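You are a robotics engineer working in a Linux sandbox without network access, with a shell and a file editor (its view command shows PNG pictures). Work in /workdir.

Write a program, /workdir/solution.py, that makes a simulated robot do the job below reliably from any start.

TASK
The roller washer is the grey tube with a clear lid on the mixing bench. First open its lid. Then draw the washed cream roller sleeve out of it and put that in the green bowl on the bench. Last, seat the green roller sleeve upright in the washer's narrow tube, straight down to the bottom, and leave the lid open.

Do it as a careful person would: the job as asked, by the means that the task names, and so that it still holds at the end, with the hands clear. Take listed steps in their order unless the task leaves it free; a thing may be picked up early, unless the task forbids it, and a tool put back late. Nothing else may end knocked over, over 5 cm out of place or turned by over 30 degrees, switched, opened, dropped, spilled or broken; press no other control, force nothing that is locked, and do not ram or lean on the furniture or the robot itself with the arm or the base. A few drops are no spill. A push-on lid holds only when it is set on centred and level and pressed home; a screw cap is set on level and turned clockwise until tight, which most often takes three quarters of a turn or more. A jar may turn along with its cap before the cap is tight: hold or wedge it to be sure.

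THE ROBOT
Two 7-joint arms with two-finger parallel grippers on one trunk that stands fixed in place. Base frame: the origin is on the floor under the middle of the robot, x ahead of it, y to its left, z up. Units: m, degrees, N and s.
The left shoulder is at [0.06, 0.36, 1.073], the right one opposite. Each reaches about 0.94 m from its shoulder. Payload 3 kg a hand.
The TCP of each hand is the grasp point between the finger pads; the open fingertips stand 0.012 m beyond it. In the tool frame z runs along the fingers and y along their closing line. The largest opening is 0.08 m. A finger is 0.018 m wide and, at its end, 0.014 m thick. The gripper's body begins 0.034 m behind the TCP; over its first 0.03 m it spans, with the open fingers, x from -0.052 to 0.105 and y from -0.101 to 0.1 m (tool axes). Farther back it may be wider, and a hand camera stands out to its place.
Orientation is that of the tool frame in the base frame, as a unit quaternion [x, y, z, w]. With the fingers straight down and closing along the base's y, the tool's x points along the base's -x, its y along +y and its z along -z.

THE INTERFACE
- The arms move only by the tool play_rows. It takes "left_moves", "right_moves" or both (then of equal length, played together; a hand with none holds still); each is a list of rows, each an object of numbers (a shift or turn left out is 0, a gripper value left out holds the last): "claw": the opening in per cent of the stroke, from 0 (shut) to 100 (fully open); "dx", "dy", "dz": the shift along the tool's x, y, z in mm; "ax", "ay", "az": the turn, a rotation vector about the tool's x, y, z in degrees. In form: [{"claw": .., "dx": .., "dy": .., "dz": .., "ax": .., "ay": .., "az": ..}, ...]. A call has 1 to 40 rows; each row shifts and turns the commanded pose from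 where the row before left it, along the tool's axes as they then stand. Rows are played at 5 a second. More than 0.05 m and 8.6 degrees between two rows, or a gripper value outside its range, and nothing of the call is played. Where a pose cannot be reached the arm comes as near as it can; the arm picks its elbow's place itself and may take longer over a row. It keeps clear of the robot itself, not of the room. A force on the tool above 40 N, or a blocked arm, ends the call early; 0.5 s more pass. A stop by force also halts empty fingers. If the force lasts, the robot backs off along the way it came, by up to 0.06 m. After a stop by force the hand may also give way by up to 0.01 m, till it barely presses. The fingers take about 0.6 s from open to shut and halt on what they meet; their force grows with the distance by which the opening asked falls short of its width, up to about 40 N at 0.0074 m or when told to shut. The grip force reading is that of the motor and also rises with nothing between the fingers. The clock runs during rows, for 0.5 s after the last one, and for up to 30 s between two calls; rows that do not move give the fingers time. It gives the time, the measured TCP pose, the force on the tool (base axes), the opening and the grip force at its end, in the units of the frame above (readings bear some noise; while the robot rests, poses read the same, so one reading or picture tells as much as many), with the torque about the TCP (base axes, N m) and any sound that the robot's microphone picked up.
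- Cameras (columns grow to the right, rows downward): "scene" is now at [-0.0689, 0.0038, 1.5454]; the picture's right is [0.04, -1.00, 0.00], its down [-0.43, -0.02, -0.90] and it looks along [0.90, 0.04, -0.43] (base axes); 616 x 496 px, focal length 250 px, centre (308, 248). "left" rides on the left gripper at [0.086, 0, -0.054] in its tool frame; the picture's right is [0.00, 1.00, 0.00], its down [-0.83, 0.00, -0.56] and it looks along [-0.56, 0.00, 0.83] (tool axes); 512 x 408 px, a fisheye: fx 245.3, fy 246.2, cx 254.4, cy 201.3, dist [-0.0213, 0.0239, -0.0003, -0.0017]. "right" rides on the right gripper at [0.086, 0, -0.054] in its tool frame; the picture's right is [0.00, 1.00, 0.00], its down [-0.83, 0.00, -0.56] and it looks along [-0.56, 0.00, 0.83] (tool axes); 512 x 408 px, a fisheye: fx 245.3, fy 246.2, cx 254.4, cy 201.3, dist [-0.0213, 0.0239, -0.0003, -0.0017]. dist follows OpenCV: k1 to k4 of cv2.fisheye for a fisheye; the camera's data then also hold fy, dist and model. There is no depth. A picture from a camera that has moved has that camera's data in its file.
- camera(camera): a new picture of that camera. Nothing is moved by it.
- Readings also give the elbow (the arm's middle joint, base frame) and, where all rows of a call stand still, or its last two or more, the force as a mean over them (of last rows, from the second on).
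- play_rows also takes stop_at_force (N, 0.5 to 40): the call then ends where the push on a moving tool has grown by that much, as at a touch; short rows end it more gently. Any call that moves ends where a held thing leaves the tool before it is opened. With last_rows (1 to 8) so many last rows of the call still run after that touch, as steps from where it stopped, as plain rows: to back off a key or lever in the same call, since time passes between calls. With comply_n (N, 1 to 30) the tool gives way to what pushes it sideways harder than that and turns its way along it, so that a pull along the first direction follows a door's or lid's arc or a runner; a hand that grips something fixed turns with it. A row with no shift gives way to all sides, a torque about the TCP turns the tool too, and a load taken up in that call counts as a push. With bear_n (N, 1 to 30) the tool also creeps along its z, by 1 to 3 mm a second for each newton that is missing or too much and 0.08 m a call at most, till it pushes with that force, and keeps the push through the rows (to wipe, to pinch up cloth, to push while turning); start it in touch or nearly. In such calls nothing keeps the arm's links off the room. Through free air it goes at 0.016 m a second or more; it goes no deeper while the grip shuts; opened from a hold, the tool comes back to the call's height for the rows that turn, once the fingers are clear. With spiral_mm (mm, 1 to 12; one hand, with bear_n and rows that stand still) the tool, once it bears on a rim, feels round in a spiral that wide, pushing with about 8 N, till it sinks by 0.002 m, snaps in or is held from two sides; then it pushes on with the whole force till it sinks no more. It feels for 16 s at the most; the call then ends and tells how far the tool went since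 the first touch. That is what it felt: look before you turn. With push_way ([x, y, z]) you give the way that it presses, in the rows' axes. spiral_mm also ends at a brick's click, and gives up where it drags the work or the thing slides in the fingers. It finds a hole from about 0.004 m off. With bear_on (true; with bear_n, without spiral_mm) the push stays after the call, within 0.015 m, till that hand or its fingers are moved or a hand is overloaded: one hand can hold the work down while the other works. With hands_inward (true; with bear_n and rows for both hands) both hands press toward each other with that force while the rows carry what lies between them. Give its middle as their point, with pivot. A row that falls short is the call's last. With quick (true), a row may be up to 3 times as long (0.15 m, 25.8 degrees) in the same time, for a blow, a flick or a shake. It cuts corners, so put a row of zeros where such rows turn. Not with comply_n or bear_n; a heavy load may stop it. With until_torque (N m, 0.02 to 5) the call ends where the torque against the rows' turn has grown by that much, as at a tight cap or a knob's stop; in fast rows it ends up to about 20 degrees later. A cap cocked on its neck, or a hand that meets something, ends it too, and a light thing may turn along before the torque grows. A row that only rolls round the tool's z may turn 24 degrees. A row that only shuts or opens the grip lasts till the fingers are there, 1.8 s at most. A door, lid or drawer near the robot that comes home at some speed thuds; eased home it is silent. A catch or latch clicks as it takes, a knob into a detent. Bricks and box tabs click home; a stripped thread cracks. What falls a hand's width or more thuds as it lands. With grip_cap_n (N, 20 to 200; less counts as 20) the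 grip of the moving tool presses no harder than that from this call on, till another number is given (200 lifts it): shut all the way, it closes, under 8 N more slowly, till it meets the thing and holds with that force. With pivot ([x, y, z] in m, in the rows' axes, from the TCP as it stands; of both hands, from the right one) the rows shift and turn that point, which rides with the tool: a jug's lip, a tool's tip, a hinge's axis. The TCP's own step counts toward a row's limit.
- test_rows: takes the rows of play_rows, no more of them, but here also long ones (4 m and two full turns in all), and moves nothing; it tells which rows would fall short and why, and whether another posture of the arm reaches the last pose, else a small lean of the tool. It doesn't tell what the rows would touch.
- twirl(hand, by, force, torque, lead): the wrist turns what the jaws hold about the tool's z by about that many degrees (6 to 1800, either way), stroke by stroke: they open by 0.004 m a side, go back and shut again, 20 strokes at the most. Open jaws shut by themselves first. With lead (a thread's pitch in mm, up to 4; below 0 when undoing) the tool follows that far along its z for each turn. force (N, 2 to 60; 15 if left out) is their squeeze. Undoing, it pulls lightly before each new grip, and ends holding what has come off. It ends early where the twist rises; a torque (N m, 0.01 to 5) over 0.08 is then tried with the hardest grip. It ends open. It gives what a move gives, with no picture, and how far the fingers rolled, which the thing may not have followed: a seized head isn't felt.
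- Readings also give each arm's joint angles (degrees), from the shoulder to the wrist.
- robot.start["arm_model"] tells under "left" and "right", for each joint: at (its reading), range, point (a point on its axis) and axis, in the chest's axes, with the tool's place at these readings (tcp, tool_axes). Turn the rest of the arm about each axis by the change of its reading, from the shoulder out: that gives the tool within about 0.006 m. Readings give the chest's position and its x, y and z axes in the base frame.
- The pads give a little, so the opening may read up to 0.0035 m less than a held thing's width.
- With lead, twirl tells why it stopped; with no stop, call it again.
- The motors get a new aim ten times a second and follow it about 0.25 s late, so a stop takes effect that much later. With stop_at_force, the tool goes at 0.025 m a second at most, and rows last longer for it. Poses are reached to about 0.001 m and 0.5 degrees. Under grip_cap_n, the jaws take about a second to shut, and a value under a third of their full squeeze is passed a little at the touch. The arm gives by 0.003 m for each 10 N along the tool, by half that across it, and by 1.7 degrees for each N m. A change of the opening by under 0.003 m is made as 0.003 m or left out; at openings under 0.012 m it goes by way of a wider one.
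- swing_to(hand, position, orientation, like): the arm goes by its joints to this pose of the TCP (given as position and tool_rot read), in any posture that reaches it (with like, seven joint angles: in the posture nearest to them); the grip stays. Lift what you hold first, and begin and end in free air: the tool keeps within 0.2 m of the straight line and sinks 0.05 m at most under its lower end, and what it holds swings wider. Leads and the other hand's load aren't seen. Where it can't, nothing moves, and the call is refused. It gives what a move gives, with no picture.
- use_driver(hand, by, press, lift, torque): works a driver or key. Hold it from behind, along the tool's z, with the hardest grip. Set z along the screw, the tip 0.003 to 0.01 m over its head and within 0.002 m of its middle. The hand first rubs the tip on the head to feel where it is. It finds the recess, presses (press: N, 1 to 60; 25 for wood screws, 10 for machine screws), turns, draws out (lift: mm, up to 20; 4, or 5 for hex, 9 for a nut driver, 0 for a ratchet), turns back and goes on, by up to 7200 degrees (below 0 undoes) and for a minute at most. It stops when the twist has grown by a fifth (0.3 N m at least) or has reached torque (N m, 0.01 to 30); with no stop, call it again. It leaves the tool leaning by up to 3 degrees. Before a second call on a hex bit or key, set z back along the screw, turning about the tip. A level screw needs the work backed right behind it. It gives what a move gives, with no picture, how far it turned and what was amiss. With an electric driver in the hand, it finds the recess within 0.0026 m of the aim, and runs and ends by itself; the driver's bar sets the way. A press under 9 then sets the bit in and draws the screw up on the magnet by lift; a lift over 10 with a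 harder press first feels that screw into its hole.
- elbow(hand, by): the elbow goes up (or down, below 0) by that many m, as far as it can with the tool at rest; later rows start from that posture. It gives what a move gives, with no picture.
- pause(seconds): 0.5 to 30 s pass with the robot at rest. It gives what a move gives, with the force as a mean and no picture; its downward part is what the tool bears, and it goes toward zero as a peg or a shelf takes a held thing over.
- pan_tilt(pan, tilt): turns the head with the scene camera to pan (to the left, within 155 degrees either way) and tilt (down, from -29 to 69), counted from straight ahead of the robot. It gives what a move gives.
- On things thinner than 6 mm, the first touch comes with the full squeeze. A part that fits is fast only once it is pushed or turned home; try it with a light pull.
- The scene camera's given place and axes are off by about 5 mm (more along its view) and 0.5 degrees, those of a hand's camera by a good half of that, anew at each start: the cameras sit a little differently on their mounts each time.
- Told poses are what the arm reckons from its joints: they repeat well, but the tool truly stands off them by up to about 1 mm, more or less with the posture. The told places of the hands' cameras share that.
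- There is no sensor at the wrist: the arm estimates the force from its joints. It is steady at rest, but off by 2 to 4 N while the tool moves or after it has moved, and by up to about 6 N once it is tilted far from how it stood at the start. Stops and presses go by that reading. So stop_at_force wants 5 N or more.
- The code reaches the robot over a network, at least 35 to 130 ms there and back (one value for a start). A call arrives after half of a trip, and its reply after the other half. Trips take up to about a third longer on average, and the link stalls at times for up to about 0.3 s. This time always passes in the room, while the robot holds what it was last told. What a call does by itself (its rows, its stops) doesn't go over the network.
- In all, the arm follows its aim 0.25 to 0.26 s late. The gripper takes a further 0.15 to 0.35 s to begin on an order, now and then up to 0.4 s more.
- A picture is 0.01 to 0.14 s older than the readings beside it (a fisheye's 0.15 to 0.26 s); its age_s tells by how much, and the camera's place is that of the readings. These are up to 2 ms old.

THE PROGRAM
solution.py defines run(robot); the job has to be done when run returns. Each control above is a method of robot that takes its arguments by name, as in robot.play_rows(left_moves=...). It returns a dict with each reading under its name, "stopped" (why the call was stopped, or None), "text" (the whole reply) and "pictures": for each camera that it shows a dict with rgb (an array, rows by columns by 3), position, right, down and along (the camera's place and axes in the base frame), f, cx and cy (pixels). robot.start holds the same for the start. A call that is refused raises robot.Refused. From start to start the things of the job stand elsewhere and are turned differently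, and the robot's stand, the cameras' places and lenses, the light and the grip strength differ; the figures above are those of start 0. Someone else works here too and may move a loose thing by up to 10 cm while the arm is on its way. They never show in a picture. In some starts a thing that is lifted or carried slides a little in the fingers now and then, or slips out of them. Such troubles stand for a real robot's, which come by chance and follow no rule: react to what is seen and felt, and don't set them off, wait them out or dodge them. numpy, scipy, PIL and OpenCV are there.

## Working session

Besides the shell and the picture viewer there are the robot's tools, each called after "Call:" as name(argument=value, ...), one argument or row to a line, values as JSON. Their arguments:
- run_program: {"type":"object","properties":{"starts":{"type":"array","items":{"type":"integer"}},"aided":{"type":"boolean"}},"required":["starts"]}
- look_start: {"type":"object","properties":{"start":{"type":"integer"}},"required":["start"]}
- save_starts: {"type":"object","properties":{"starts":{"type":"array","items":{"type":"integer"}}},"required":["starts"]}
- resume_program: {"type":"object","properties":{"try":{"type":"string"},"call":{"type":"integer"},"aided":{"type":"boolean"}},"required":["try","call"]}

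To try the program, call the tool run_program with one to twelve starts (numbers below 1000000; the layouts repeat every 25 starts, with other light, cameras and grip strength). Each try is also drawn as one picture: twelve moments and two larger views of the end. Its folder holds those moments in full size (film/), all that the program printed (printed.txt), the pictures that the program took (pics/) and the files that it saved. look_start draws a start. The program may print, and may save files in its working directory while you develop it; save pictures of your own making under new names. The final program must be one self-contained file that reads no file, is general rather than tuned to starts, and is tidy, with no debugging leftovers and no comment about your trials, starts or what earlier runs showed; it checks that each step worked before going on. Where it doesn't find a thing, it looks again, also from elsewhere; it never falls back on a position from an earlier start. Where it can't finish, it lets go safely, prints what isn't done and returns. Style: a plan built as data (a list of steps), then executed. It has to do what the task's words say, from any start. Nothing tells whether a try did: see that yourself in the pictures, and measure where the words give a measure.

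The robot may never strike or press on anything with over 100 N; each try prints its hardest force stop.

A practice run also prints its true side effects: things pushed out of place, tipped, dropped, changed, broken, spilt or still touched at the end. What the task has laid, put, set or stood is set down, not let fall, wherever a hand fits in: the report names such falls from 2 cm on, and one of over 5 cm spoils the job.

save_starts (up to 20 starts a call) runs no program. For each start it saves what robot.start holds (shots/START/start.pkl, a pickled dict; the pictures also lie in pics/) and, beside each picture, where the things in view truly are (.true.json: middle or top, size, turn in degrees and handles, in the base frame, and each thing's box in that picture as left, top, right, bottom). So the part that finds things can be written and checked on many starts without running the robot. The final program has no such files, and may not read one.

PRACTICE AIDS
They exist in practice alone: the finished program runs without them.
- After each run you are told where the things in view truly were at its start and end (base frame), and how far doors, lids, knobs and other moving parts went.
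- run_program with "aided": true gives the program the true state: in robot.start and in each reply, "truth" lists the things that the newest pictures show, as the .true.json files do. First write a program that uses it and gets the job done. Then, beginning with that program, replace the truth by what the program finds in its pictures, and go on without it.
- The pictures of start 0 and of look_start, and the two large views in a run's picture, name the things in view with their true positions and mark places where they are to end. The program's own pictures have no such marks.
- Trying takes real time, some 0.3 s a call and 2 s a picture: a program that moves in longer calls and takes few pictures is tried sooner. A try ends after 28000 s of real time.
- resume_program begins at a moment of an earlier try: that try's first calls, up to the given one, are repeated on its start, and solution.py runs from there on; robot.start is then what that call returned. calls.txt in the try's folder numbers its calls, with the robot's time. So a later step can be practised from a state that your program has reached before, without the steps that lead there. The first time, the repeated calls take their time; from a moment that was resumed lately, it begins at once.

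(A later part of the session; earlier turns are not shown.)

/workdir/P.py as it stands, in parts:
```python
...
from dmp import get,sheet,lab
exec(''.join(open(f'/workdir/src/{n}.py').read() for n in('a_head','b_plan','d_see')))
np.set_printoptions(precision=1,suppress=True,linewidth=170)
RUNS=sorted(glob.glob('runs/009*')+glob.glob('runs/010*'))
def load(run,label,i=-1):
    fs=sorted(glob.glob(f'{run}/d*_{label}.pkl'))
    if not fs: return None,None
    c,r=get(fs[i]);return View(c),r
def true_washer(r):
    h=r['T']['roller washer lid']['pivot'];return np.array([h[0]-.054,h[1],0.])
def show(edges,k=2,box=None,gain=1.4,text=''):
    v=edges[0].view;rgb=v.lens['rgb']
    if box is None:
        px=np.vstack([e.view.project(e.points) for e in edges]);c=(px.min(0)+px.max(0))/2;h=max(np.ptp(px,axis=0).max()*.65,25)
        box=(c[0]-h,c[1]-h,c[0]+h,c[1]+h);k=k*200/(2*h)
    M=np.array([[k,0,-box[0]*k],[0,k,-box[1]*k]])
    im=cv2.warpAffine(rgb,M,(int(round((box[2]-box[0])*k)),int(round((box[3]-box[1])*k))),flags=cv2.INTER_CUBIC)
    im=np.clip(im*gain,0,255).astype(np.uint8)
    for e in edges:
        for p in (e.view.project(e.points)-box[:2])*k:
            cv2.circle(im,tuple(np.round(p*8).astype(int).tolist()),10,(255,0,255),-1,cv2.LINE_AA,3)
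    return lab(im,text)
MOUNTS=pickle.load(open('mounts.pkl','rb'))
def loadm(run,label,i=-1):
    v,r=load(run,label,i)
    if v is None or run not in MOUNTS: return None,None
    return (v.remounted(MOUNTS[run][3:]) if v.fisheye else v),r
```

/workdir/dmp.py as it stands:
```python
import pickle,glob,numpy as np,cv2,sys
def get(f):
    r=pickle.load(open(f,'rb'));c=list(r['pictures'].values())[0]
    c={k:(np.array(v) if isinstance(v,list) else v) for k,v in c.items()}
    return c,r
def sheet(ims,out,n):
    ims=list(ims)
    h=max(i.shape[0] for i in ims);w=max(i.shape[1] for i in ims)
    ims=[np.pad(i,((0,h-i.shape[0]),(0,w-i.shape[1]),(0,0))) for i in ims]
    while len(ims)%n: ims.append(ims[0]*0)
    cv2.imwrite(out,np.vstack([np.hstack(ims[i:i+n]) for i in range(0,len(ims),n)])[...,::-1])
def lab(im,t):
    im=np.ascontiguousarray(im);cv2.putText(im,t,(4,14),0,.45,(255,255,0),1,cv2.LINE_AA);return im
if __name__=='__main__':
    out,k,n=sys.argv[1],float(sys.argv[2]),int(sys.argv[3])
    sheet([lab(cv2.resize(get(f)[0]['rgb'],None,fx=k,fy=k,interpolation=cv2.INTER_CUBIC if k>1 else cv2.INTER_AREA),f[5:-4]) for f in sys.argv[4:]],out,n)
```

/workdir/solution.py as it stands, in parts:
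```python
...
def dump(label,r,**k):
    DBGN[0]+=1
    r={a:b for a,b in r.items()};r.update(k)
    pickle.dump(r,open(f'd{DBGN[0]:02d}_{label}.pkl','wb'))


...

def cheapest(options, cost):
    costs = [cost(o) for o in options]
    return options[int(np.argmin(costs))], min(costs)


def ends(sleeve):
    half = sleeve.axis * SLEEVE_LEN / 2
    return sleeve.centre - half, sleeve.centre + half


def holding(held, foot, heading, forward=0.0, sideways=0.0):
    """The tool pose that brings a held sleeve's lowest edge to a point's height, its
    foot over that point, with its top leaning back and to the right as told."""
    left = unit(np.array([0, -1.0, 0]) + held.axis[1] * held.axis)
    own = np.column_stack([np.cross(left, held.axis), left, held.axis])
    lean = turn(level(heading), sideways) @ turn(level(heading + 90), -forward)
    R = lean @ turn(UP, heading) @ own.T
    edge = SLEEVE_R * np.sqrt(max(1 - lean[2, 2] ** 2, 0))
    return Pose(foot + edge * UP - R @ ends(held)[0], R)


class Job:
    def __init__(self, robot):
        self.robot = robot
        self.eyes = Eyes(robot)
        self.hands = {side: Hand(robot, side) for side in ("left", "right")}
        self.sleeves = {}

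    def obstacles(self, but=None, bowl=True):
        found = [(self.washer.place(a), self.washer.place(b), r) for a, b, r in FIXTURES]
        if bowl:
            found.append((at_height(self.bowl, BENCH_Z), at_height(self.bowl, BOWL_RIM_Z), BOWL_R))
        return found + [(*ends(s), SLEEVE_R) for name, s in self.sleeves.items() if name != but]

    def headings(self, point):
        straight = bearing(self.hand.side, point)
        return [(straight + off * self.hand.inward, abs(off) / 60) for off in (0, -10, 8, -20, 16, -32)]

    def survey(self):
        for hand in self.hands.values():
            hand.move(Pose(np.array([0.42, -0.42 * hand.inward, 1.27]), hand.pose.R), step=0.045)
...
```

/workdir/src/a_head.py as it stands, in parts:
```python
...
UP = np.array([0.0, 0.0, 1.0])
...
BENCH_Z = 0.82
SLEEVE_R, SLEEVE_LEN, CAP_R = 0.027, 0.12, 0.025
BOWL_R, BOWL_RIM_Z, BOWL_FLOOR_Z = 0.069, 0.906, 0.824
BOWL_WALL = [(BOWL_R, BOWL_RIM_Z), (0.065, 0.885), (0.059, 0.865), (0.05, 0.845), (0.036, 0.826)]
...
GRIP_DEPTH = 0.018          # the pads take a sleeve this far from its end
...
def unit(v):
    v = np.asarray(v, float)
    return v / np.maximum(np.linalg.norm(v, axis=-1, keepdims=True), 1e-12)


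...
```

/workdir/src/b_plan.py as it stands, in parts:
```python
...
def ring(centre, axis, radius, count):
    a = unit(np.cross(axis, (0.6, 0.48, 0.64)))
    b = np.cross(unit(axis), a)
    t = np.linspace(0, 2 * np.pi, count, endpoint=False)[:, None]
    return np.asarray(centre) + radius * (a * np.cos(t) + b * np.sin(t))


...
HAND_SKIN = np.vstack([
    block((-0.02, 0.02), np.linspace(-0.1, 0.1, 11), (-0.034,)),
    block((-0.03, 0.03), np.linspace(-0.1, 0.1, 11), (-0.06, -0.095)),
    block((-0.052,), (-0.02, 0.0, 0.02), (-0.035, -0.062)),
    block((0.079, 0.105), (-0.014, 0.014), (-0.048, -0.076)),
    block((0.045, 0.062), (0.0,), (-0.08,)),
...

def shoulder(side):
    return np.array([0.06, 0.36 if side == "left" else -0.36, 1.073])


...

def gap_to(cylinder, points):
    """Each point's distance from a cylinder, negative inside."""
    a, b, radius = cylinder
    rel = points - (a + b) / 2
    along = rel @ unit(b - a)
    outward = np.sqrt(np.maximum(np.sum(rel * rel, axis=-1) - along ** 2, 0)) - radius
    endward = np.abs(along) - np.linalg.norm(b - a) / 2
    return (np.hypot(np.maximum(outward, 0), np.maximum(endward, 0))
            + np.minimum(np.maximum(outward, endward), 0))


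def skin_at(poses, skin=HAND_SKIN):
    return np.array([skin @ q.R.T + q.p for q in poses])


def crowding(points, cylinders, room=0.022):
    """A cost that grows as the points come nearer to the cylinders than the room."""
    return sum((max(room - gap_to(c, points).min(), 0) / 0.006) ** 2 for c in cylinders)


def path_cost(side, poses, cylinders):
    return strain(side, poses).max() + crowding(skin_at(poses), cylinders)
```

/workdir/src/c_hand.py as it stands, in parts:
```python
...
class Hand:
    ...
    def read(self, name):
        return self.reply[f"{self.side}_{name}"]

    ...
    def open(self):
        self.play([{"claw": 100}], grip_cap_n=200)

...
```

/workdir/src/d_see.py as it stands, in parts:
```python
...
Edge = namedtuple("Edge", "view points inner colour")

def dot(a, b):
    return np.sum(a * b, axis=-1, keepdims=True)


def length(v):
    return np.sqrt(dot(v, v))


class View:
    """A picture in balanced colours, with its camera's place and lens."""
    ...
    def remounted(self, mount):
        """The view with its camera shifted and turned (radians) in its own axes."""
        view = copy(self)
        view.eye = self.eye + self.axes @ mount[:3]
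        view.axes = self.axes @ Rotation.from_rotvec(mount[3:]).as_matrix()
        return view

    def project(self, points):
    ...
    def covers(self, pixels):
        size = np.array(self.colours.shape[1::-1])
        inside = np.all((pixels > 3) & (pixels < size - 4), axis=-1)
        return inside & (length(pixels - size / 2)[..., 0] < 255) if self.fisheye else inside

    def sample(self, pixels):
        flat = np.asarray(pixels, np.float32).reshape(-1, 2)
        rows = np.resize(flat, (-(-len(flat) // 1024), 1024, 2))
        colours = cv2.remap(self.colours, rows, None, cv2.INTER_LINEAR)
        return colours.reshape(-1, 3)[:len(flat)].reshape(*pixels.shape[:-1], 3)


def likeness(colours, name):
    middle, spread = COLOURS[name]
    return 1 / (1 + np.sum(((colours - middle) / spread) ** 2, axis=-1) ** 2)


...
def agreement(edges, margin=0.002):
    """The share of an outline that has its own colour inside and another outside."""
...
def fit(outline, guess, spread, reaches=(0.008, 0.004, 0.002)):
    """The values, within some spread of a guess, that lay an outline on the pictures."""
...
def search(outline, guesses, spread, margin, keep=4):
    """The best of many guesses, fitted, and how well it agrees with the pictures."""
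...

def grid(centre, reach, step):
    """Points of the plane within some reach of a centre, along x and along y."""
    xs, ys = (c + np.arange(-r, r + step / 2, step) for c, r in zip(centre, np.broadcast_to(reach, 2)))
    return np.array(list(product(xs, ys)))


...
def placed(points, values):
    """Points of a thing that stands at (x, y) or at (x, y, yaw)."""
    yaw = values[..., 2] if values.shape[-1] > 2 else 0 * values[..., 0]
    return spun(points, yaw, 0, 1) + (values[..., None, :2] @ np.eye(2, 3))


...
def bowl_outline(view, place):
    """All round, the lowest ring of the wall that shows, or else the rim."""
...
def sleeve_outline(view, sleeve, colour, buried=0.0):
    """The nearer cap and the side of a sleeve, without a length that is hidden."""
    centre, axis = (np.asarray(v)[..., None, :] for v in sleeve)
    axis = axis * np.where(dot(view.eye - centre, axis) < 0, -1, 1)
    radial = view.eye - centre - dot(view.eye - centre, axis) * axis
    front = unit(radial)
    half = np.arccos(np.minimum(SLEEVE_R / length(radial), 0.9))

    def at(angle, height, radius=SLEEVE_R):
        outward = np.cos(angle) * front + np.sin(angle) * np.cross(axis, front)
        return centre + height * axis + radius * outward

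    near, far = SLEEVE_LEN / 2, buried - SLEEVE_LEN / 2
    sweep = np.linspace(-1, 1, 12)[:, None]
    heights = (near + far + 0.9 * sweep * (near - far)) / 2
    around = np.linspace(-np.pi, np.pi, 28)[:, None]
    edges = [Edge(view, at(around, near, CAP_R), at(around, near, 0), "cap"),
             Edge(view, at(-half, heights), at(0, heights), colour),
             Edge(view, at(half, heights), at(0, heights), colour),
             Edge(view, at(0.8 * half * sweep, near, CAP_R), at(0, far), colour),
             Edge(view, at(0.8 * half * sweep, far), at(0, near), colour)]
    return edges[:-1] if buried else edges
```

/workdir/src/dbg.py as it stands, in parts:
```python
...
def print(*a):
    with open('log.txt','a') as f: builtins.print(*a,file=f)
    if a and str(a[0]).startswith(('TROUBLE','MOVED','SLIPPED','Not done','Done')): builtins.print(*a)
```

View /workdir/v/a.png

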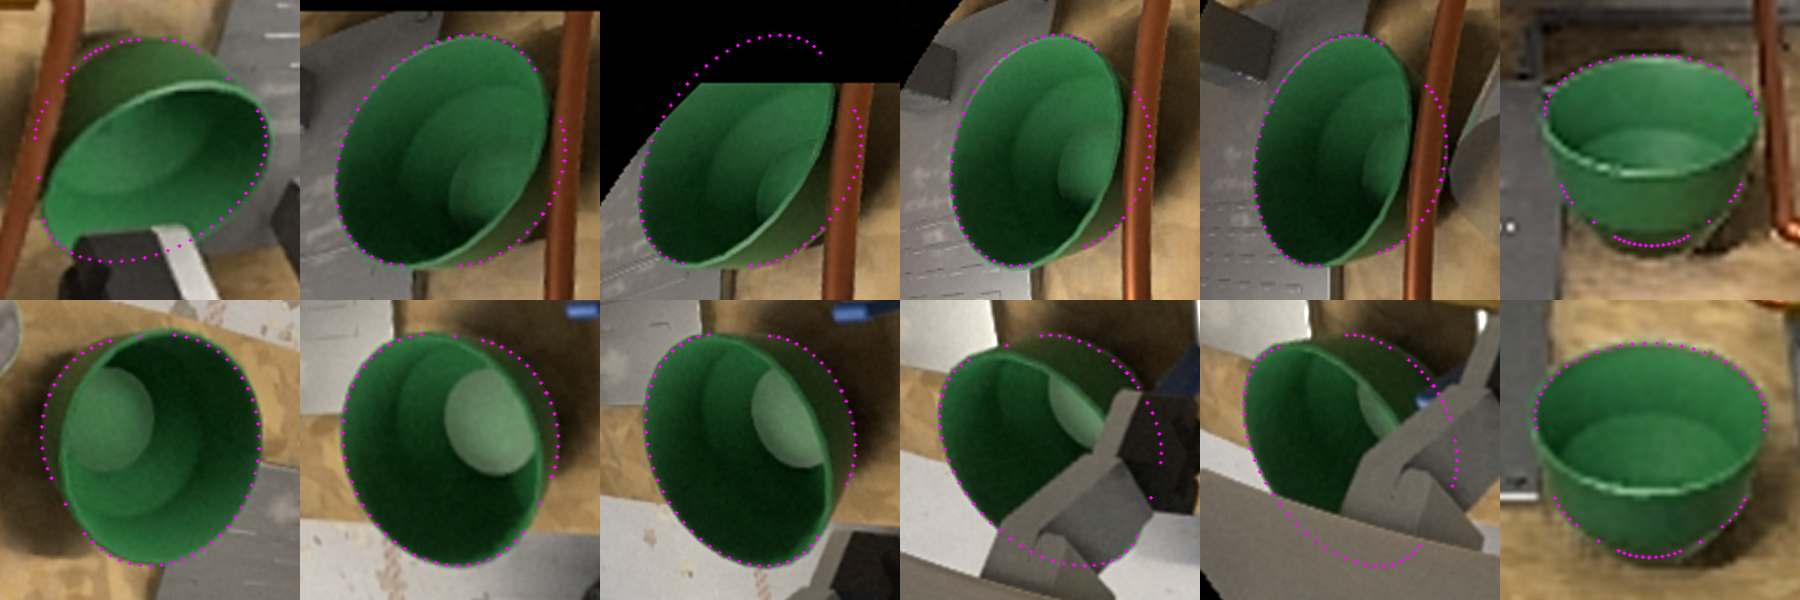

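```bash
cd /workdir && python - <<'E'
s=open('/workdir/src/a_head.py').read()
i=s.index("BOWL_R, BOWL_RIM_Z");j=s.index("TUBE_R,")
s=s[:i]+'''BOWL_R, BOWL_RIM_Z, BOWL_FLOOR_Z = 0.068, 0.906, 0.824
BOWL_WALL = [(BOWL_R, BOWL_RIM_Z), (0.0596, 0.855), (0.035, 0.822)]
'''+s[j:]
open('/workdir/src/a_head.py','w').write(s)
E
cat > p6.py <<'E'
from P import *
import sys
def up(q,z): return (placed([z*UP],q)[...,0,:],UP)
cases=[('bowl',l) for l in('scene','w1','w2','w3','creamup','creamhover','creamdone','final2')]+[('green',l) for l in('scene','w1','w2','greenhigh','greenover','greendone','final','final2')]+[('cream',l) for l in('lidopen','creamhigh','creamover','creamdone','greenhigh','final','final2','finalscene')]
bad=[]
for name,label in cases:
    rows=[];t=time.time()
    for run in RUNS:
        v,r=loadm(run,label)
        if v is None or (run[-2:]=='29' and label not in('scene','w1','w2','w3','lidopen','creamhigh','creamover')): continue
        C=np.array(r['T']['plaster bowl' if name=='bowl' else name]['centre'])
        if name=='bowl': o=lambda q:bowl_outline(v,q);step=.01
        else:
            buried=0 if C[2]<.882 else .05 if C[2]<.9 else .082
            o=lambda q:sleeve_outline(v,up(q,C[2]),name,buried);step=.005
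        G=grid(C[:2]+(.033,-.021),.13,step)
        q,s=search(o,G,(2*step,)*2,step,keep=3)
        q2,s2=search(o,G[np.hypot(*(G-C[:2]).T)>(.1 if name=='bowl' else .045)],(2*step,)*2,step,keep=2)
        e=np.hypot(*(q-C[:2]))*1000
        rows.append((e,s*100,s2*100))
        if e>6 and 'scene' not in label: bad.append(show(o(q),.75,box=(0,0,512,408),text=f'{run[-2:]} {name} {label} {e:.0f} {s:.2f}'))
    a=np.array(rows);print('%-6s%-11s n=%d err med %.1f max %.1f  score min %.0f med %.0f  other max %.0f  %.1fs'%(name,label,len(a),np.median(a[:,0]),a[:,0].max(),a[:,1].min(),np.median(a[:,1]),a[:,2].max(),(time.time()-t)/len(a)/2),flush=True)
print(len(bad))
if bad: sheet(bad[:20],'v/a.png',5)
E
python p6.py
```

```text
bowl  scene       n=22 err med 8.3 max 22.5  score min 73 med 94  other max 41  0.1s
bowl  w1          n=22 err med 1.9 max 5.1  score min 62 med 80  other max 27  0.1s
bowl  w2          n=22 err med 2.8 max 5.7  score min 69 med 82  other max 21  0.1s
bowl  w3          n=22 err med 2.6 max 34.7  score min 30 med 78  other max 19  0.1s
bowl  creamup     n=21 err med 4.5 max 6.7  score min 40 med 78  other max 18  0.1s
bowl  creamhover  n=21 err med 2.3 max 4.6  score min 68 med 72  other max 19  0.2s
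bowl  creamdone   n=21 err med 2.1 max 3.6  score min 96 med 99  other max 26  0.2s
bowl  final2      n=21 err med 2.8 max 5.1  score min 76 med 97  other max 20  0.1s
green scene       n=22 err med 6.9 max 18.1  score min 70 med 82  other max 41  0.2s
green w1          n=22 err med 1.7 max 5.6  score min 54 med 63  other max 44  0.3s
green w2          n=22 err med 1.9 max 6.0  score min 48 med 62  other max 29  0.2s
green greenhigh   n=21 err med 2.6 max 3.9  score min 68 med 75  other max 44  0.3s
green greenover   n=21 err med 2.5 max 4.7  score min 69 med 77  other max 39  0.3s
green greendone   n=21 err med 2.9 max 4.8  score min 67 med 72  other max 29  0.2s
green final       n=21 err med 2.3 max 4.3  score min 51 med 59  other max 23  0.2s
green final2      n=21 err med 2.7 max 4.8  score min 53 med 57  other max 27  0.2s
cream lidopen     n=22 err med 2.7 max 5.3  score min 52 med 66  other max 42  0.2s
cream creamhigh   n=22 err med 2.9 max 4.4  score min 60 med 65  other max 41  0.3s
cream creamover   n=22 err med 2.9 max 4.8  score min 67 med 79  other max 35  0.3s
cream creamdone   n=21 err med 2.9 max 4.2  score min 49 med 72  other max 46  0.4s
cream greenhigh   n=21 err med 4.8 max 173.5  score min 7 med 36  other max 43  0.4s
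cream final       n=21 err med 2.0 max 5.5  score min 37 med 56  other max 36  0.4s
cream final2      n=21 err med 2.5 max 5.2  score min 48 med 56  other max 45  0.3s
cream finalscene  n=21 err med 8.1 max 20.7  score min 52 med 77  other max 49  0.3s
12
```

```bash
cd /workdir && cat > p7.py <<'E'
import P
from P import *
def up(q,z): return (placed([z*UP],q)[...,0,:],UP)
ims=[]
for name,label in[('cream','creamhigh'),('cream','creamover'),('green','greenhigh'),('green','greenover'),('green','w1'),('green','w2'),('green','greendone')]:
  for cal in (0,1):
    rows=[]
    for run in RUNS:
        if run not in MOUNTS or run[-2:]=='29': continue
        v,r=(loadm if cal else load)(run,label)
        C=np.array(r['T'][name]['centre']);buried=0 if C[2]<.882 else .082
        o=lambda q:sleeve_outline(v,up(q,C[2]),name,buried)
        q,s=search(o,grid(C[:2],.01,.005),(.01,.01),.005,keep=1)
        right=unit(v.axes[:,0]*(1,1,0))[:2];fwd=np.array([-right[1],right[0]])
        rows.append(np.array([(q-C[:2])@fwd,(q-C[:2])@right])*1000)
        if cal and run[-2:] in('44','25') and label in('creamover','greenover','greendone'): ims.append(show(o(q),2.5,gain=2))
    print(name,label,cal,'mean fwd,right',np.mean(rows,0),'sd',np.std(rows,0))
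sheet(ims,'v/a.png',3)
print(np.mean([m[3:] for m in MOUNTS.values()],0)*1000)
E
python p7.py
```

```text
cream creamhigh 0 mean fwd,right [ 2.8 -0.3] sd [2.  2.2]
cream creamhigh 1 mean fwd,right [ 2.5 -0.2] sd [0.9 1.1]
cream creamover 0 mean fwd,right [ 3.1 -0.2] sd [1.9 2. ]
cream creamover 1 mean fwd,right [2.8 0. ] sd [1.  1.1]
green greenhigh 0 mean fwd,right [2.3 0.1] sd [2.2 2.2]
green greenhigh 1 mean fwd,right [2.1 0.4] sd [1.1 1.2]
green greenover 0 mean fwd,right [ 2.8 -0.1] sd [2.1 2. ]
green greenover 1 mean fwd,right [2.5 0.1] sd [1.1 0.9]
green w1 0 mean fwd,right [1.  0.6] sd [3.1 2.5]
green w1 1 mean fwd,right [0.5 0.9] sd [1.2 1.2]
green w2 0 mean fwd,right [ 1.5 -0.9] sd [2.4 2.9]
green w2 1 mean fwd,right [ 1.5 -0.6] sd [1.3 1.3]
green greendone 0 mean fwd,right [ 3.1 -0. ] sd [1.9 2.2]
green greendone 1 mean fwd,right [2.8 0.1] sd [1. 1.]
[0.3 0.2 0.9 0.9 0.5 0.1]
```

View /workdir/v/a.png

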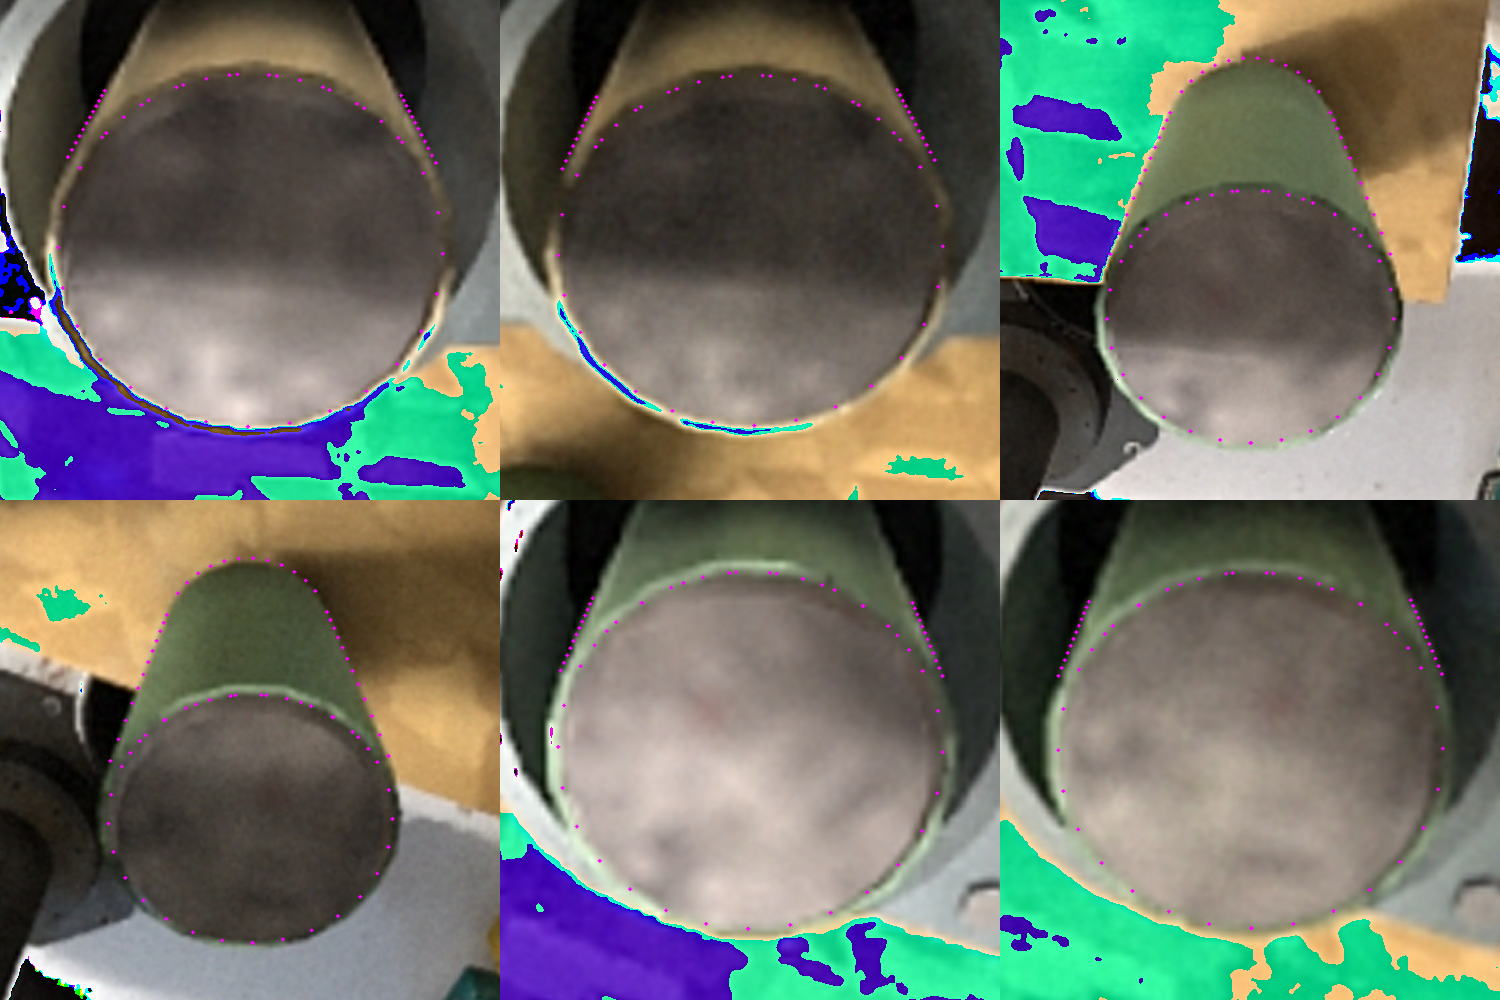

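```bash
cd /workdir && sed -i 's/im=np.clip(im\*gain/im=np.clip(im*float(gain)/' P.py && cat > p8.py <<'E'
import P
from P import *
for name,labels in[('cream',('creamhigh','creamover','creamat')),('green',('greenhigh','greenover','greenat','w1')),('green',('greendone','greenfree','final'))]:
    rows=[]
    for run in RUNS:
        if run not in MOUNTS or run[-2:]=='29': continue
        V=[loadm(run,l) for l in labels];r=V[0][1];V=[v for v,_ in V]
        C=np.array(r['T'][name]['centre']);buried=0 if C[2]<.882 else .082
        def o(q):
            P.CAP_R=q[4];P.SLEEVE_R=q[5];P.SLEEVE_LEN=q[3]
            return [e for v in V for e in sleeve_outline(v,(q[:3],UP),name,buried)]
        q=fit(o,[*C,.12,.025,.027],[.005]*6,(.004,.003,.002,.002))
        right=unit(V[0].axes[:,0]*(1,1,0))[:2];fwd=np.array([-right[1],right[0]])
        rows.append(np.array([(q[:2]-C[:2])@fwd,(q[:2]-C[:2])@right,q[2]+q[3]/2-C[2]-.06,q[2]-q[3]/2-C[2]+.06,q[4],q[5]])*1000)
    print(name,'fwd,right,top,bottom,capR,R',np.mean(rows,0),'sd',np.std(rows,0))
E
python p8.py
```

```text
cream fwd,right,top,bottom,capR,R [ 1.1 -0.  -2.1 -1.2 26.  27.6] sd [1.  1.  0.7 0.4 0.4 0.4]
green fwd,right,top,bottom,capR,R [ 0.7  0.1 -2.4  1.7 26.2 27.3] sd [1.1 1.  0.7 1.3 0.2 0.2]
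green fwd,right,top,bottom,capR,R [ 0.8  0.1 -2.5 -1.5 26.2 27.8] sd [1.1 1.  0.9 0.5 0.2 0.2]
```

```bash
cd /workdir && sed -i 's/SLEEVE_R, SLEEVE_LEN, CAP_R = 0.027, 0.12, 0.025/SLEEVE_R, SLEEVE_LEN, CAP_R = 0.027, 0.12, 0.026/' src/a_head.py && sed -i 's/near, far = SLEEVE_LEN \/ 2, buried - SLEEVE_LEN \/ 2/near, far = SLEEVE_LEN \/ 2 - 0.0026, buried - SLEEVE_LEN \/ 2 + 0.002/' src/d_see.py && for s in 43 45; do echo == $s; grep -B4 -A1 -m1 '^SLIPPED' runs/010_start$s/log.txt | sed 's/ J \[[^]]*\]//' | cut -c1-120; done; cat runs/010*/log.txt | grep -E 'INHAND (up|hover|down|lift)' | sed 's/\[/ /g;s/\]/ /g' | awk '{m=($3^2+$4^2+$5^2)^.5; if(m>2.5)print}' ; cat > p9.py <<'E'
from P import *
ims=[];rng=np.random.default_rng(1)
for name,label in[('cream','creamlift'),('cream','creamup'),('cream','creamhover'),('green','greenlift'),('green','greenup'),('green','greenhover')]:
    rows=[];t=time.time()
    for run in RUNS:
        if run not in MOUNTS or run[-2:]=='29': continue
        v,r=loadm(run,label);rd=r['reading'];s=r['side']
        p=np.array(rd[s+'_position']);R=Rotation.from_quat(rd[s+'_tool_rot']).as_matrix()
        _,r0=loadm(run,name+'at');R0=Rotation.from_quat(r0['reading'][s+'_tool_rot']).as_matrix()
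        ax=R0.T@UP;tilt=np.degrees(np.arctan2(ax[0],-ax[2]))
        C=np.array(r['T'][name]['centre']);c=R.T@(C-p)
        def held(q):
            a=np.radians(q[...,3]);axis=np.stack([np.sin(a),0*a,-np.cos(a)],-1)
            return q[...,:3]-(SLEEVE_LEN/2-GRIP_DEPTH)*axis,axis
        def o(q):
            c,a=held(q);return sleeve_outline(v,(c@R.T+p,a@R.T),name)
        G=np.array([(x,0,z,tilt+3+d) for x,z in grid((.002,.003),(.016,.024),.004) for d in range(-28,29,4)])
        q,sc=search(o,G,(.006,.002,.006,5),.004,keep=3)
        cc,a=held(q);foot=cc-.06*a-(c-.06*ax)
        rows.append([*(1000*foot),q[3]-tilt,100*sc])
        if np.abs(foot).max()>.006: ims.append(show(o(q),.75,box=(0,0,512,408),text=f'{run[-2:]} {label} {foot*1000}'))
    a=np.array(rows);print(label,'foot xyz,pitch,score mean',a.mean(0),'sd',a.std(0),'max',abs(a).max(0)[:4],'min',a[:,4].min().round(),'%.1fs'%((time.time()-t)/21))
print(len(ims))
if ims: sheet(ims[:15],'v/a.png',5)
E
python p9.py
```

```text
== 43
    play 2 {} t 82.6 p [0.6044, -0.2648, 0.9517] F [1.8, -0.5, -0.6] w 0.0534 31.2 
INHAND lift [0.5 0.3 0.9] 0 [0.605, -0.265, 0.909]
carry 0.8114343548895113 20.85166593657414
    play 4 {} t 84.5 p [0.6041, -0.2646, 1.0278] F [0.6, -1.1, -0.1] w 0.0434 0.2 ['stopped in row 4 (right hand): the h
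SLIPPED
INHAND slip [-25.8   9.9 102.5] 0 [0.607, -0.273, 0.88]
== 45
    play 2 {} t 85.6 p [0.6487, -0.2625, 0.9513] F [-1.2, 0.1, -1.4] w 0.0534 38.2 
INHAND lift [-0.1  0.4  0.3] 1 [0.649, -0.263, 0.909]
carry 1.1880855612560743 20.874112051209412
    play 4 {} t 87.3 p [0.6498, -0.2623, 1.0248] F [-0.6, 0.2, -1.2] w 0.0 4.7 ['stopped in row 4 (right hand): the held
SLIPPED
INHAND slip [-29.    5.1  98.7] 0 [0.649, -0.268, 0.88]
creamlift foot xyz,pitch,score mean [-18.8  -0.1 -11.   10.7  66.2] sd [24.4  0.8 11.5 12.2  3.8] max [59.6  1.9 32.3 28.4] min 58.0 0.7s
creamup foot xyz,pitch,score mean [ 2.4 -0.  -0.1 -0.3 84.7] sd [0.9 1.  1.  0.3 2.3] max [4.3 2.2 2.5 0.9] min 79.0 0.6s
creamhover foot xyz,pitch,score mean [ 1.9  0.1 -0.4 -0.  82.8] sd [1.  0.8 1.  0.4 2.9] max [3.6 1.7 2.4 0.8] min 78.0 0.6s
greenlift foot xyz,pitch,score mean [ 1.4  0.2 -0.4  0.1 83.7] sd [1.2 0.9 0.8 0.2 3.2] max [3.2 1.8 1.9 0.8] min 78.0 0.6s
greenup foot xyz,pitch,score mean [ 1.   0.2 -0.5  0.2 86. ] sd [1.2 0.8 0.8 0.2 2.9] max [2.6 1.7 2.2 0.5] min 81.0 0.5s
greenhover foot xyz,pitch,score mean [ 1.8  0.4 -0.4 -0.1 85.9] sd [1.1 0.7 0.7 0.3 1.8] max [4.  2.  1.7 0.8] min 82.0 0.6s
11
```

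```bash
cd /workdir && python - <<'E'
import pickle
s=pickle.load(open('shots/0/start.pkl','rb'))
for side in('right','left'):
    m=s['arm_model'][side]
    print(side,[j['range'] for j in m['joints']] if 'joints' in m else m)
E
cat kin.py; cat t4.py | head -40
```

```text
right {'at': [0.59, -38.55, -4.35, 129.02, -2.7, 89.49, -2.79], 'range': [[-164.0, 164.0], [-99.0, 99.0], [-164.0, 164.0], [6.0, 174.0], [-164.0, 164.0], [-33.0, 179.0], [-209.0, 119.0]], 'point': [[0.06, -0.36, 0.0], [0.06, -0.36, 0.0], [-0.1369, -0.362, 0.2471], [-0.0725, -0.3676, 0.2984], [0.3116, -0.3902, 0.3771], [0.3116, -0.3902, 0.3771], [0.3994, -0.3945, 0.27]], 'axis': [[0.0, 0.0, 1.0], [-0.0102, 0.9999, 0.0], [-0.6231, -0.0064, 0.7821], [0.0491, 0.9977, 0.0472], [0.9988, -0.0487, -0.0097], [0.0487, 0.9988, 0.0002], [-0.0009, 0.0002, -1.0]], 'slides': [False, False, False, False, False, False, False], 'tcp': [0.3993, -0.3945, 0.17], 'tool_axes': [[-1.0, -0.0001, 0.0009], [-0.0001, 1.0, 0.0002], [-0.0009, 0.0002, -1.0]]}
left {'at': [25.3, -7.91, 4.57, 105.73, 0.6, 82.18, 29.76], 'range': [[-164.0, 164.0], [-99.0, 99.0], [-164.0, 164.0], [6.0, 174.0], [-164.0, 164.0], [-33.0, 179.0], [-209.0, 119.0]], 'point': [[0.06, 0.36, 0.0], [0.06, 0.36, 0.0], [0.0207, 0.3786, 0.313], [0.0915, 0.3378, 0.3243], [0.4311, 0.1428, 0.3536], [0.4311, 0.1428, 0.3536], [0.5075, 0.0992, 0.2466]], 'axis': [[0.0, 0.0, -1.0], [0.4274, 0.9041, 0.0], [0.1244, -0.0588, -0.9905], [0.4973, 0.8675, 0.011], [-0.8602, 0.4914, 0.1364], [0.4961, 0.8683, 0.0005], [0.0001, -0.0007, 1.0]], 'slides': [False, False, False, False, False, False, False], 'tcp': [0.5075, 0.0992, 0.1466], 'tool_axes': [[-1.0, -0.0002, 0.0001], [-0.0002, 1.0, 0.0007], [-0.0001, 0.0007, -1.0]]}
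import numpy as np,pickle
from scipy.spatial.transform import Rotation as Rot
from scipy.optimize import least_squares
from lib import tool_R
class Kin:
    def __init__(s,st,h):
        m=st['arm_model'][h];s.at=np.array(m['at']);s.rng=np.array(m['range']);s.pt=np.array(m['point']);s.ax=np.array(m['axis']);s.ax/=np.linalg.norm(s.ax,axis=1)[:,None]
        s.tcp=np.array(m['tcp']);s.R=np.array(m['tool_axes']).T;s.c=np.array(st['chest position'])
    def fk(s,q):
        R=np.eye(3);t=np.zeros(3);pts=[]
        Q=Rot.from_rotvec(s.ax*np.radians(q-s.at)[:,None]).as_matrix()
        for i in range(7):
            pts.append(R@s.pt[i]+t+s.c)
            t=t+R@(s.pt[i]-Q[i]@s.pt[i]);R=R@Q[i]
        return R@s.tcp+t+s.c,R@s.R,np.array(pts)
    def ik(s,p,R,q0,w=1e-4):
        def f(q):
            a,B,_=s.fk(q);return np.r_[(a-p)*10,Rot.from_matrix(B.T@R).as_rotvec(),w*(q-q0)*[0,0,1,0,.3,0,0]]
        r=least_squares(f,q0,bounds=(s.rng[:,0]+2,s.rng[:,1]-2));return r.x,np.linalg.norm(r.fun[:3])*100
if __name__=='__main__':
    st=pickle.load(open('shots/0/start.pkl','rb'))
    np.set_printoptions(suppress=True,precision=1,linewidth=150)
    for h,wx,wy in[('right',.78,-.21),('right',.78,-.16),('right',.83,-.01),('left',.78,.14)]:
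        K=Kin(st,h);print(h,wx,wy)
        for t in(30,45):
          for th in(0,40,75,100,120):
            a=np.radians(17.3+th);p=np.array([wx+.054-.127*np.cos(a),wy,.938+.127*np.sin(a)])
            q,e=K.ik(p,tool_R(t,0),np.array([10,20,0,90,0,40,-175.]));print('  ',t,th,q,round(e,1))
import json,time,types
exec(open('solution.py').read())
def layout(s):
    T=[]
    for c in['scene','right','left']: T+=json.load(open(f'shots/{s}/pics/000_{c}.true.json'))['things']
    return T
for s in range(25):
    st=pickle.load(open(f'shots/{s}/start.pkl','rb'));st['truth']=layout(s)
    j=Job(types.SimpleNamespace(start=st));e=j.eyes
    j.washer,j.bowl=e.washer(),e.bowl();j.sleeves={k:e.sleeve(k) for k in('cream','green')};j.hand=j.hands['left' if j.washer.y>.02 else 'right']
    print('--',s)
    for n in('cream','green'):
        t0=time.time();grip,held=j.plan_grip(n);c,over,down=j.plan_descent(n,held);route,c2=j.plan_transit(n,held,grip,over)
        ar=j.obstacles(but=n);ps=[q for a,b in zip([grip]+route+[over],route+[over,down]) for q in between(a,b,8)]
        print('     lean',[round(np.degrees(np.arccos(min(1,(q.R@held.axis)[2])))) for q in(over,down)],'transit',round(c2-10*sum(q.p[2] for q in route),1),[float(round(q.p[2],3)) for q in route],'clear',round(1000*min(gap_to(c,skin_at(ps)).min() for c in ar)),'strain',strain(j.hand.side,ps).max().round(1),round(time.time()-t0,1))
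        j.sleeves[n]=Sleeve(j.goal(n)[0]+UP*.06,UP)
```

```bash
cd /workdir && mkdir -p old && cp -r src old/src_aided && cp solution.py old/aided_solution.py && rm src/*.py && cp old/src_aided/d_see.py src/b_see.py && cat > src/a_head.py <<'E'
"""Open the roller washer, put the cream sleeve in the bowl, seat the green sleeve.

One hand does the job with its camera on the far side, where it looks down on
the work.  Things are found by laying their known outlines on the pictures, and
the hand's poses are chosen for reach and for clearance from all on the bench.
Units are metres, degrees and newtons, in the robot's base frame.
"""
from collections import namedtuple
from contextlib import suppress
from copy import copy
from functools import partial
from itertools import product

import cv2
import numpy as np
from scipy.optimize import least_squares
from scipy.spatial.transform import Rotation

UP = np.array([0.0, 0.0, 1.0])

# Sizes and heights of the things.
BENCH_Z = 0.82
SLEEVE_R, SLEEVE_LEN, CAP_R = 0.027, 0.12, 0.026
BOWL_R, BOWL_RIM_Z, BOWL_FLOOR_Z = 0.068, 0.906, 0.824
BOWL_WALL = [(BOWL_R, BOWL_RIM_Z), (0.0596, 0.855), (0.035, 0.822)]
TUBE_R, TUBE_BORE, TUBE_RIM_Z, TUBE_FLOOR_Z = 0.048, 0.041, 0.938, 0.856
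PLATE_HALF, PLATE_Z = (0.0765, 0.096), 0.859

# The washer's own frame lies under the tube's axis, with x towards the wall.
# Its fixtures are cylinders: one end, the other end, the radius.
FIXTURES = [
    ((0, 0, BENCH_Z - 0.1), (0, 0, BENCH_Z - 0.008), 1.0),          # bench
    ((-0.057, -0.096, 0.84), (-0.057, 0.096, 0.84), 0.021),         # plate, front
    ((-0.076, 0.077, 0.84), (0.076, 0.077, 0.84), 0.021),           # plate, left
    ((-0.076, -0.077, 0.84), (0.076, -0.077, 0.84), 0.021),         # plate, right
    ((0, 0, BENCH_Z), (0, 0, TUBE_RIM_Z), TUBE_R),                  # tube
    ((0, -0.09, 0.84), (0, -0.36, 0.92), 0.022),                    # drain hose
    ((-0.042, 0.085, 0.89), (-0.042, 0.085, 0.962), 0.009),         # valve handle
    ((0, 0.04, 0.9), (0, 0.138, 0.9), 0.014),                       # valve
    ((0, 0.13, 0.9), (0.35, 0.13, 0.9), 0.008),                     # supply pipe
    ((0.098, 0.24, 1.126), (0.098, 0.24, 1.205), 0.009),            # doser's stopcock
    ((0.124, 0.19, 1.19), (0.124, 0.28, 1.19), 0.014),              # its body
    ((0.088, 0.275, 1.16), (0.088, 0.52, 1.16), 0.034),             # doser, lower edge
    ((0.135, 0.275, 1.205), (0.135, 0.52, 1.205), 0.082),           # doser
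]

# Points of the lid are given from its hinge, with the lid shut.
HINGE = np.array([0.054, 0.0, TUBE_RIM_Z])
LID_PARTS = [((-0.054, 0, 0), (-0.054, 0, 0.065), 0.052),
             ((-0.125, -0.027, 0.042), (-0.125, 0.027, 0.042), 0.014)]
HANDLE_R = 0.0045
HANDLE_HALF = [(-0.108, 0.022), (-0.112, 0.022), (-0.116, 0.022), (-0.12, 0.022),
               (-0.124, 0.022), (-0.128, 0.0205), (-0.1315, 0.018), (-0.134, 0.0135),
               (-0.1345, 0.009), (-0.1345, 0.003)]
HANDLE_LINE = np.array([(x, side * y, 0.042) for side in (1, -1) for x, y in HANDLE_HALF[::side]])
HANDLE_GRIP = np.array([-0.120, 0.0, 0.042])
RIM_PUSH = np.array([-0.070, 0.046, 0.0])
LID_PULLED, LID_OPEN, LID_OPEN_ENOUGH = 76.0, 117.0, 110.0

GRIP_DEPTH = 0.018                  # the pads take a sleeve this far from its end
GRIP_WIDTHS = (0.047, 0.059)        # the opening on a sleeve, and across the lid's handle

Pose = namedtuple("Pose", "p R")
Sleeve = namedtuple("Sleeve", "centre axis")


class Trouble(Exception):
    """A step cannot go on as it was meant to."""


class Slipped(Trouble):
    """What the fingers held has left them."""


# ------------------------------------------------------------------ geometry

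def dot(a, b):
    return np.sum(a * b, axis=-1, keepdims=True)


def length(v):
    return np.sqrt(dot(v, v))


def unit(v):
    v = np.asarray(v, float)
    return v / np.maximum(length(v), 1e-12)


def apart(a, b):
    """The distance between two points, seen from above."""
    return np.hypot(a[0] - b[0], a[1] - b[1])


def turn(axis, degrees):
    return Rotation.from_rotvec(unit(axis) * np.radians(degrees)).as_matrix()


def level(heading):
    return np.array([np.cos(np.radians(heading)), np.sin(np.radians(heading)), 0.0])


def heading_of(way):
    return np.degrees(np.arctan2(way[1], way[0]))


def at_height(point, z):
    return np.array([point[0], point[1], z])


def spun(points, degrees, i, j):
    """Points turned from axis i towards axis j, by one angle or by each of many."""
    angle = np.radians(degrees)[..., None]
    parts = list(np.moveaxis(np.atleast_2d(points), -1, 0))
    parts[i], parts[j] = (parts[i] * np.cos(angle) - parts[j] * np.sin(angle),
                          parts[i] * np.sin(angle) + parts[j] * np.cos(angle))
    return np.stack(np.broadcast_arrays(*parts), axis=-1)


def on_washer(washer, points):
    """Rows of points from the frame of a washer (x, y, yaw), or of each of many."""
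    return spun(points, washer[..., 2], 0, 1) + washer[..., None, :] * (1, 1, 0)


def on_lid(washer, points, angle):
    """Where points of the lid are when it stands open by an angle."""
    return on_washer(washer, spun(points, angle, 2, 0) + HINGE)


def tool_axes(tilt, heading):
    """Fingers tilted from straight down towards a heading, the camera on that side."""
    ahead, left = level(heading), level(heading + 90)
    return turn(left, -tilt) @ np.column_stack([ahead, -left, -UP])


def angle_between(a, b):
    return np.degrees(Rotation.from_matrix(a.R.T @ b.R).magnitude())


def between(a, b, count):
    """Poses in equal steps from a (left out) to b."""
    spin = Rotation.from_matrix(a.R.T @ b.R).as_rotvec()
    shares = np.arange(1, count + 1) / count
    turns = Rotation.from_rotvec(np.outer(shares, spin)).as_matrix()
    return [Pose(a.p + s * (b.p - a.p), a.R @ t) for s, t in zip(shares, turns)]


def shifted(pose, by):
    return Pose(pose.p + by, pose.R)


def ends(sleeve):
    half = sleeve.axis * SLEEVE_LEN / 2
    return sleeve.centre - half, sleeve.centre + half


def upright(sleeve):
    return sleeve.axis[2] > 0.99


def in_hand(pose, sleeve):
    """A sleeve in the tool frame, with its axis towards the end that is gripped."""
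    centre, axis = pose.R.T @ (sleeve.centre - pose.p), pose.R.T @ sleeve.axis
    return Sleeve(centre * (1, 0, 1), unit(axis * (1, 0, 1)) * -np.sign(centre @ axis))


E
python - <<'E'
s=open('/workdir/src/b_see.py').read()
s=s.replace('''def dot(a, b):
    return np.sum(a * b, axis=-1, keepdims=True)


def length(v):
    return np.sqrt(dot(v, v))


''','')
i=s.index("def grid(");
s=s[:i]+'''def grid(centre, reach, step, *rest):
    """Rows (x, y, ...) within some reach of a centre, with all choices of further values."""
    xs, ys = (np.arange(c - r, c + r + step / 2, step)
              for c, r in zip(centre, np.broadcast_to(reach, 2)))
    return np.stack(np.meshgrid(xs, ys, *rest), axis=-1).reshape(-1, 2 + len(rest))


# Outlines: each takes the values of one pose, or rows of them for many poses at once.

def rod_outline(view, line, radius, colour):
    aside = radius * unit(np.cross(np.gradient(line, axis=-2), line - view.eye))
    return [Edge(view, line + sign * aside, line, colour) for sign in (-1, 1)]


def handle_outline(view, washer, angle):
    return rod_outline(view, on_lid(washer, HANDLE_LINE, angle), HANDLE_R, "black")


def plate_outline(view, washer):
    """Of each side of the plate the foot, or the top where that side is turned away."""
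    corners = np.array([(1, 1, 0), (-1, 1, 0), (-1, -1, 0), (1, -1, 0)]) * (*PLATE_HALF, 0)
    middle, edges = on_washer(washer, BENCH_Z * UP), []
    for a, b in zip(corners, np.roll(corners, 1, axis=0)):
        line = on_washer(washer, np.linspace(a, b, 16)[1:-1] + BENCH_Z * UP)
        face = line.mean(axis=-2, keepdims=True)
        hidden = dot(view.eye - face, face - middle) < 0
        edges.append(Edge(view, line + hidden * (PLATE_Z - BENCH_Z) * UP, middle, "steel"))
    return edges


def washer_outline(view, washer):
    """What tells the washer from afar: its plate, valve handle and flow wheel."""
    valve = on_washer(washer, np.linspace((-0.042, 0.085, 0.9), (-0.042, 0.085, 0.955), 14))
    wheel = on_washer(washer, np.linspace((-0.051, -0.008, 0.89), (-0.051, 0.008, 0.89), 8))
    return (plate_outline(view, washer) + rod_outline(view, valve, 0.007, "blue")
            + rod_outline(view, wheel, 0.004, "red"))


def bowl_outline(view, place):
    """All round the bowl, the lowest ring of its wall that shows, or else its rim."""
    middle = place[..., None, :] @ np.eye(2, 3) + BOWL_RIM_Z * UP
    front = unit((view.eye - middle) * (1, 1, 0))
    angles = np.linspace(0, 2 * np.pi, 56)[:, None]
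    outward = front * np.cos(angles) + np.cross(UP, front) * np.sin(angles)
    line = middle + BOWL_R * outward
    for (r_above, z_above), (r, z) in zip(BOWL_WALL, BOWL_WALL[1:]):
        lower = middle + r * outward + (z - BOWL_RIM_Z) * UP
        facing = outward * (z_above - z) - (r_above - r) * UP
        line = np.where(dot(facing, view.eye - lower) > 0, lower, line)
    return [Edge(view, line, middle, "bowl")]


def sleeve_outline(view, colour, buried, values):
    """The nearer cap, then the side, of a sleeve (centre, axis) buried by some length."""
    centre, axis = values[..., None, :3], unit(values[..., None, 3:])
    axis = axis * np.where(dot(view.eye - centre, axis) < 0, -1, 1)
    radial = view.eye - centre - dot(view.eye - centre, axis) * axis
    front = unit(radial)
    half = np.arccos(np.minimum(SLEEVE_R / length(radial), 0.9))

    def at(angle, height, radius=SLEEVE_R):
        outward = np.cos(angle) * front + np.sin(angle) * np.cross(axis, front)
        return centre + height * axis + radius * outward

    near, far = SLEEVE_LEN / 2 - 0.0026, buried - SLEEVE_LEN / 2 + 0.002
    sweep = np.linspace(-1, 1, 12)[:, None]
    heights = (near + far + 0.9 * sweep * (near - far)) / 2
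    around = np.linspace(-np.pi, np.pi, 28)[:, None]
    edges = [Edge(view, at(around, near, CAP_R), at(around, near, 0), "cap"),
             Edge(view, at(-half, heights), at(0, heights), colour),
             Edge(view, at(half, heights), at(0, heights), colour),
             Edge(view, at(0.8 * half * sweep, near, CAP_R), at(0, far), colour),
             Edge(view, at(0.8 * half * sweep, far), at(0, near), colour)]
    return edges[:-1] if buried else edges


# Finding things in pictures: each of these gives None where its thing does not show.

def see_washer(view):
    guesses = grid((0.8, 0), (0.25, 0.7), 0.01, (-24, -12, 0, 12, 24))
    washer, score = search(partial(washer_outline, view), guesses, (0.02, 0.02, 10), 0.01)
    return washer if score > 0.38 else None


def measure_washer(views, rough):
    """The shut washer's pose, and the error of the camera's mount, from opposite views."""
    def outline(seen, washer):
        return [edge for view in seen
                for edge in plate_outline(view, washer) + handle_outline(view, washer, 0.0)]

    def mounted(seen, values):
        return outline([view.remounted(values[3:]) for view in seen], values[:3])

    guesses = grid(rough, 0.045, 0.006, rough[2] + np.array([-5, 0, 5]))
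    washer, _ = search(partial(outline, views), guesses, (0.01, 0.01, 4), 0.006)
    values = fit(partial(mounted, views), [*washer, *np.zeros(6)],
                 [0.01, 0.01, 4] + 3 * [0.004] + 3 * [0.008], (0.01, 0.006, 0.003, 0.002))
    if min(agreement(mounted([view], values)) for view in views) > 0.35:
        return values[:3], values[3:]
    return None


def see_lid(view, washer):
    (angle,), score = search(lambda a: handle_outline(view, washer, a[..., 0]),
                             np.arange(-2.0, 123.0)[:, None], (3,), 0.003, keep=2)
    return angle if score > 0.5 else None


def see_bowl(view, washer):
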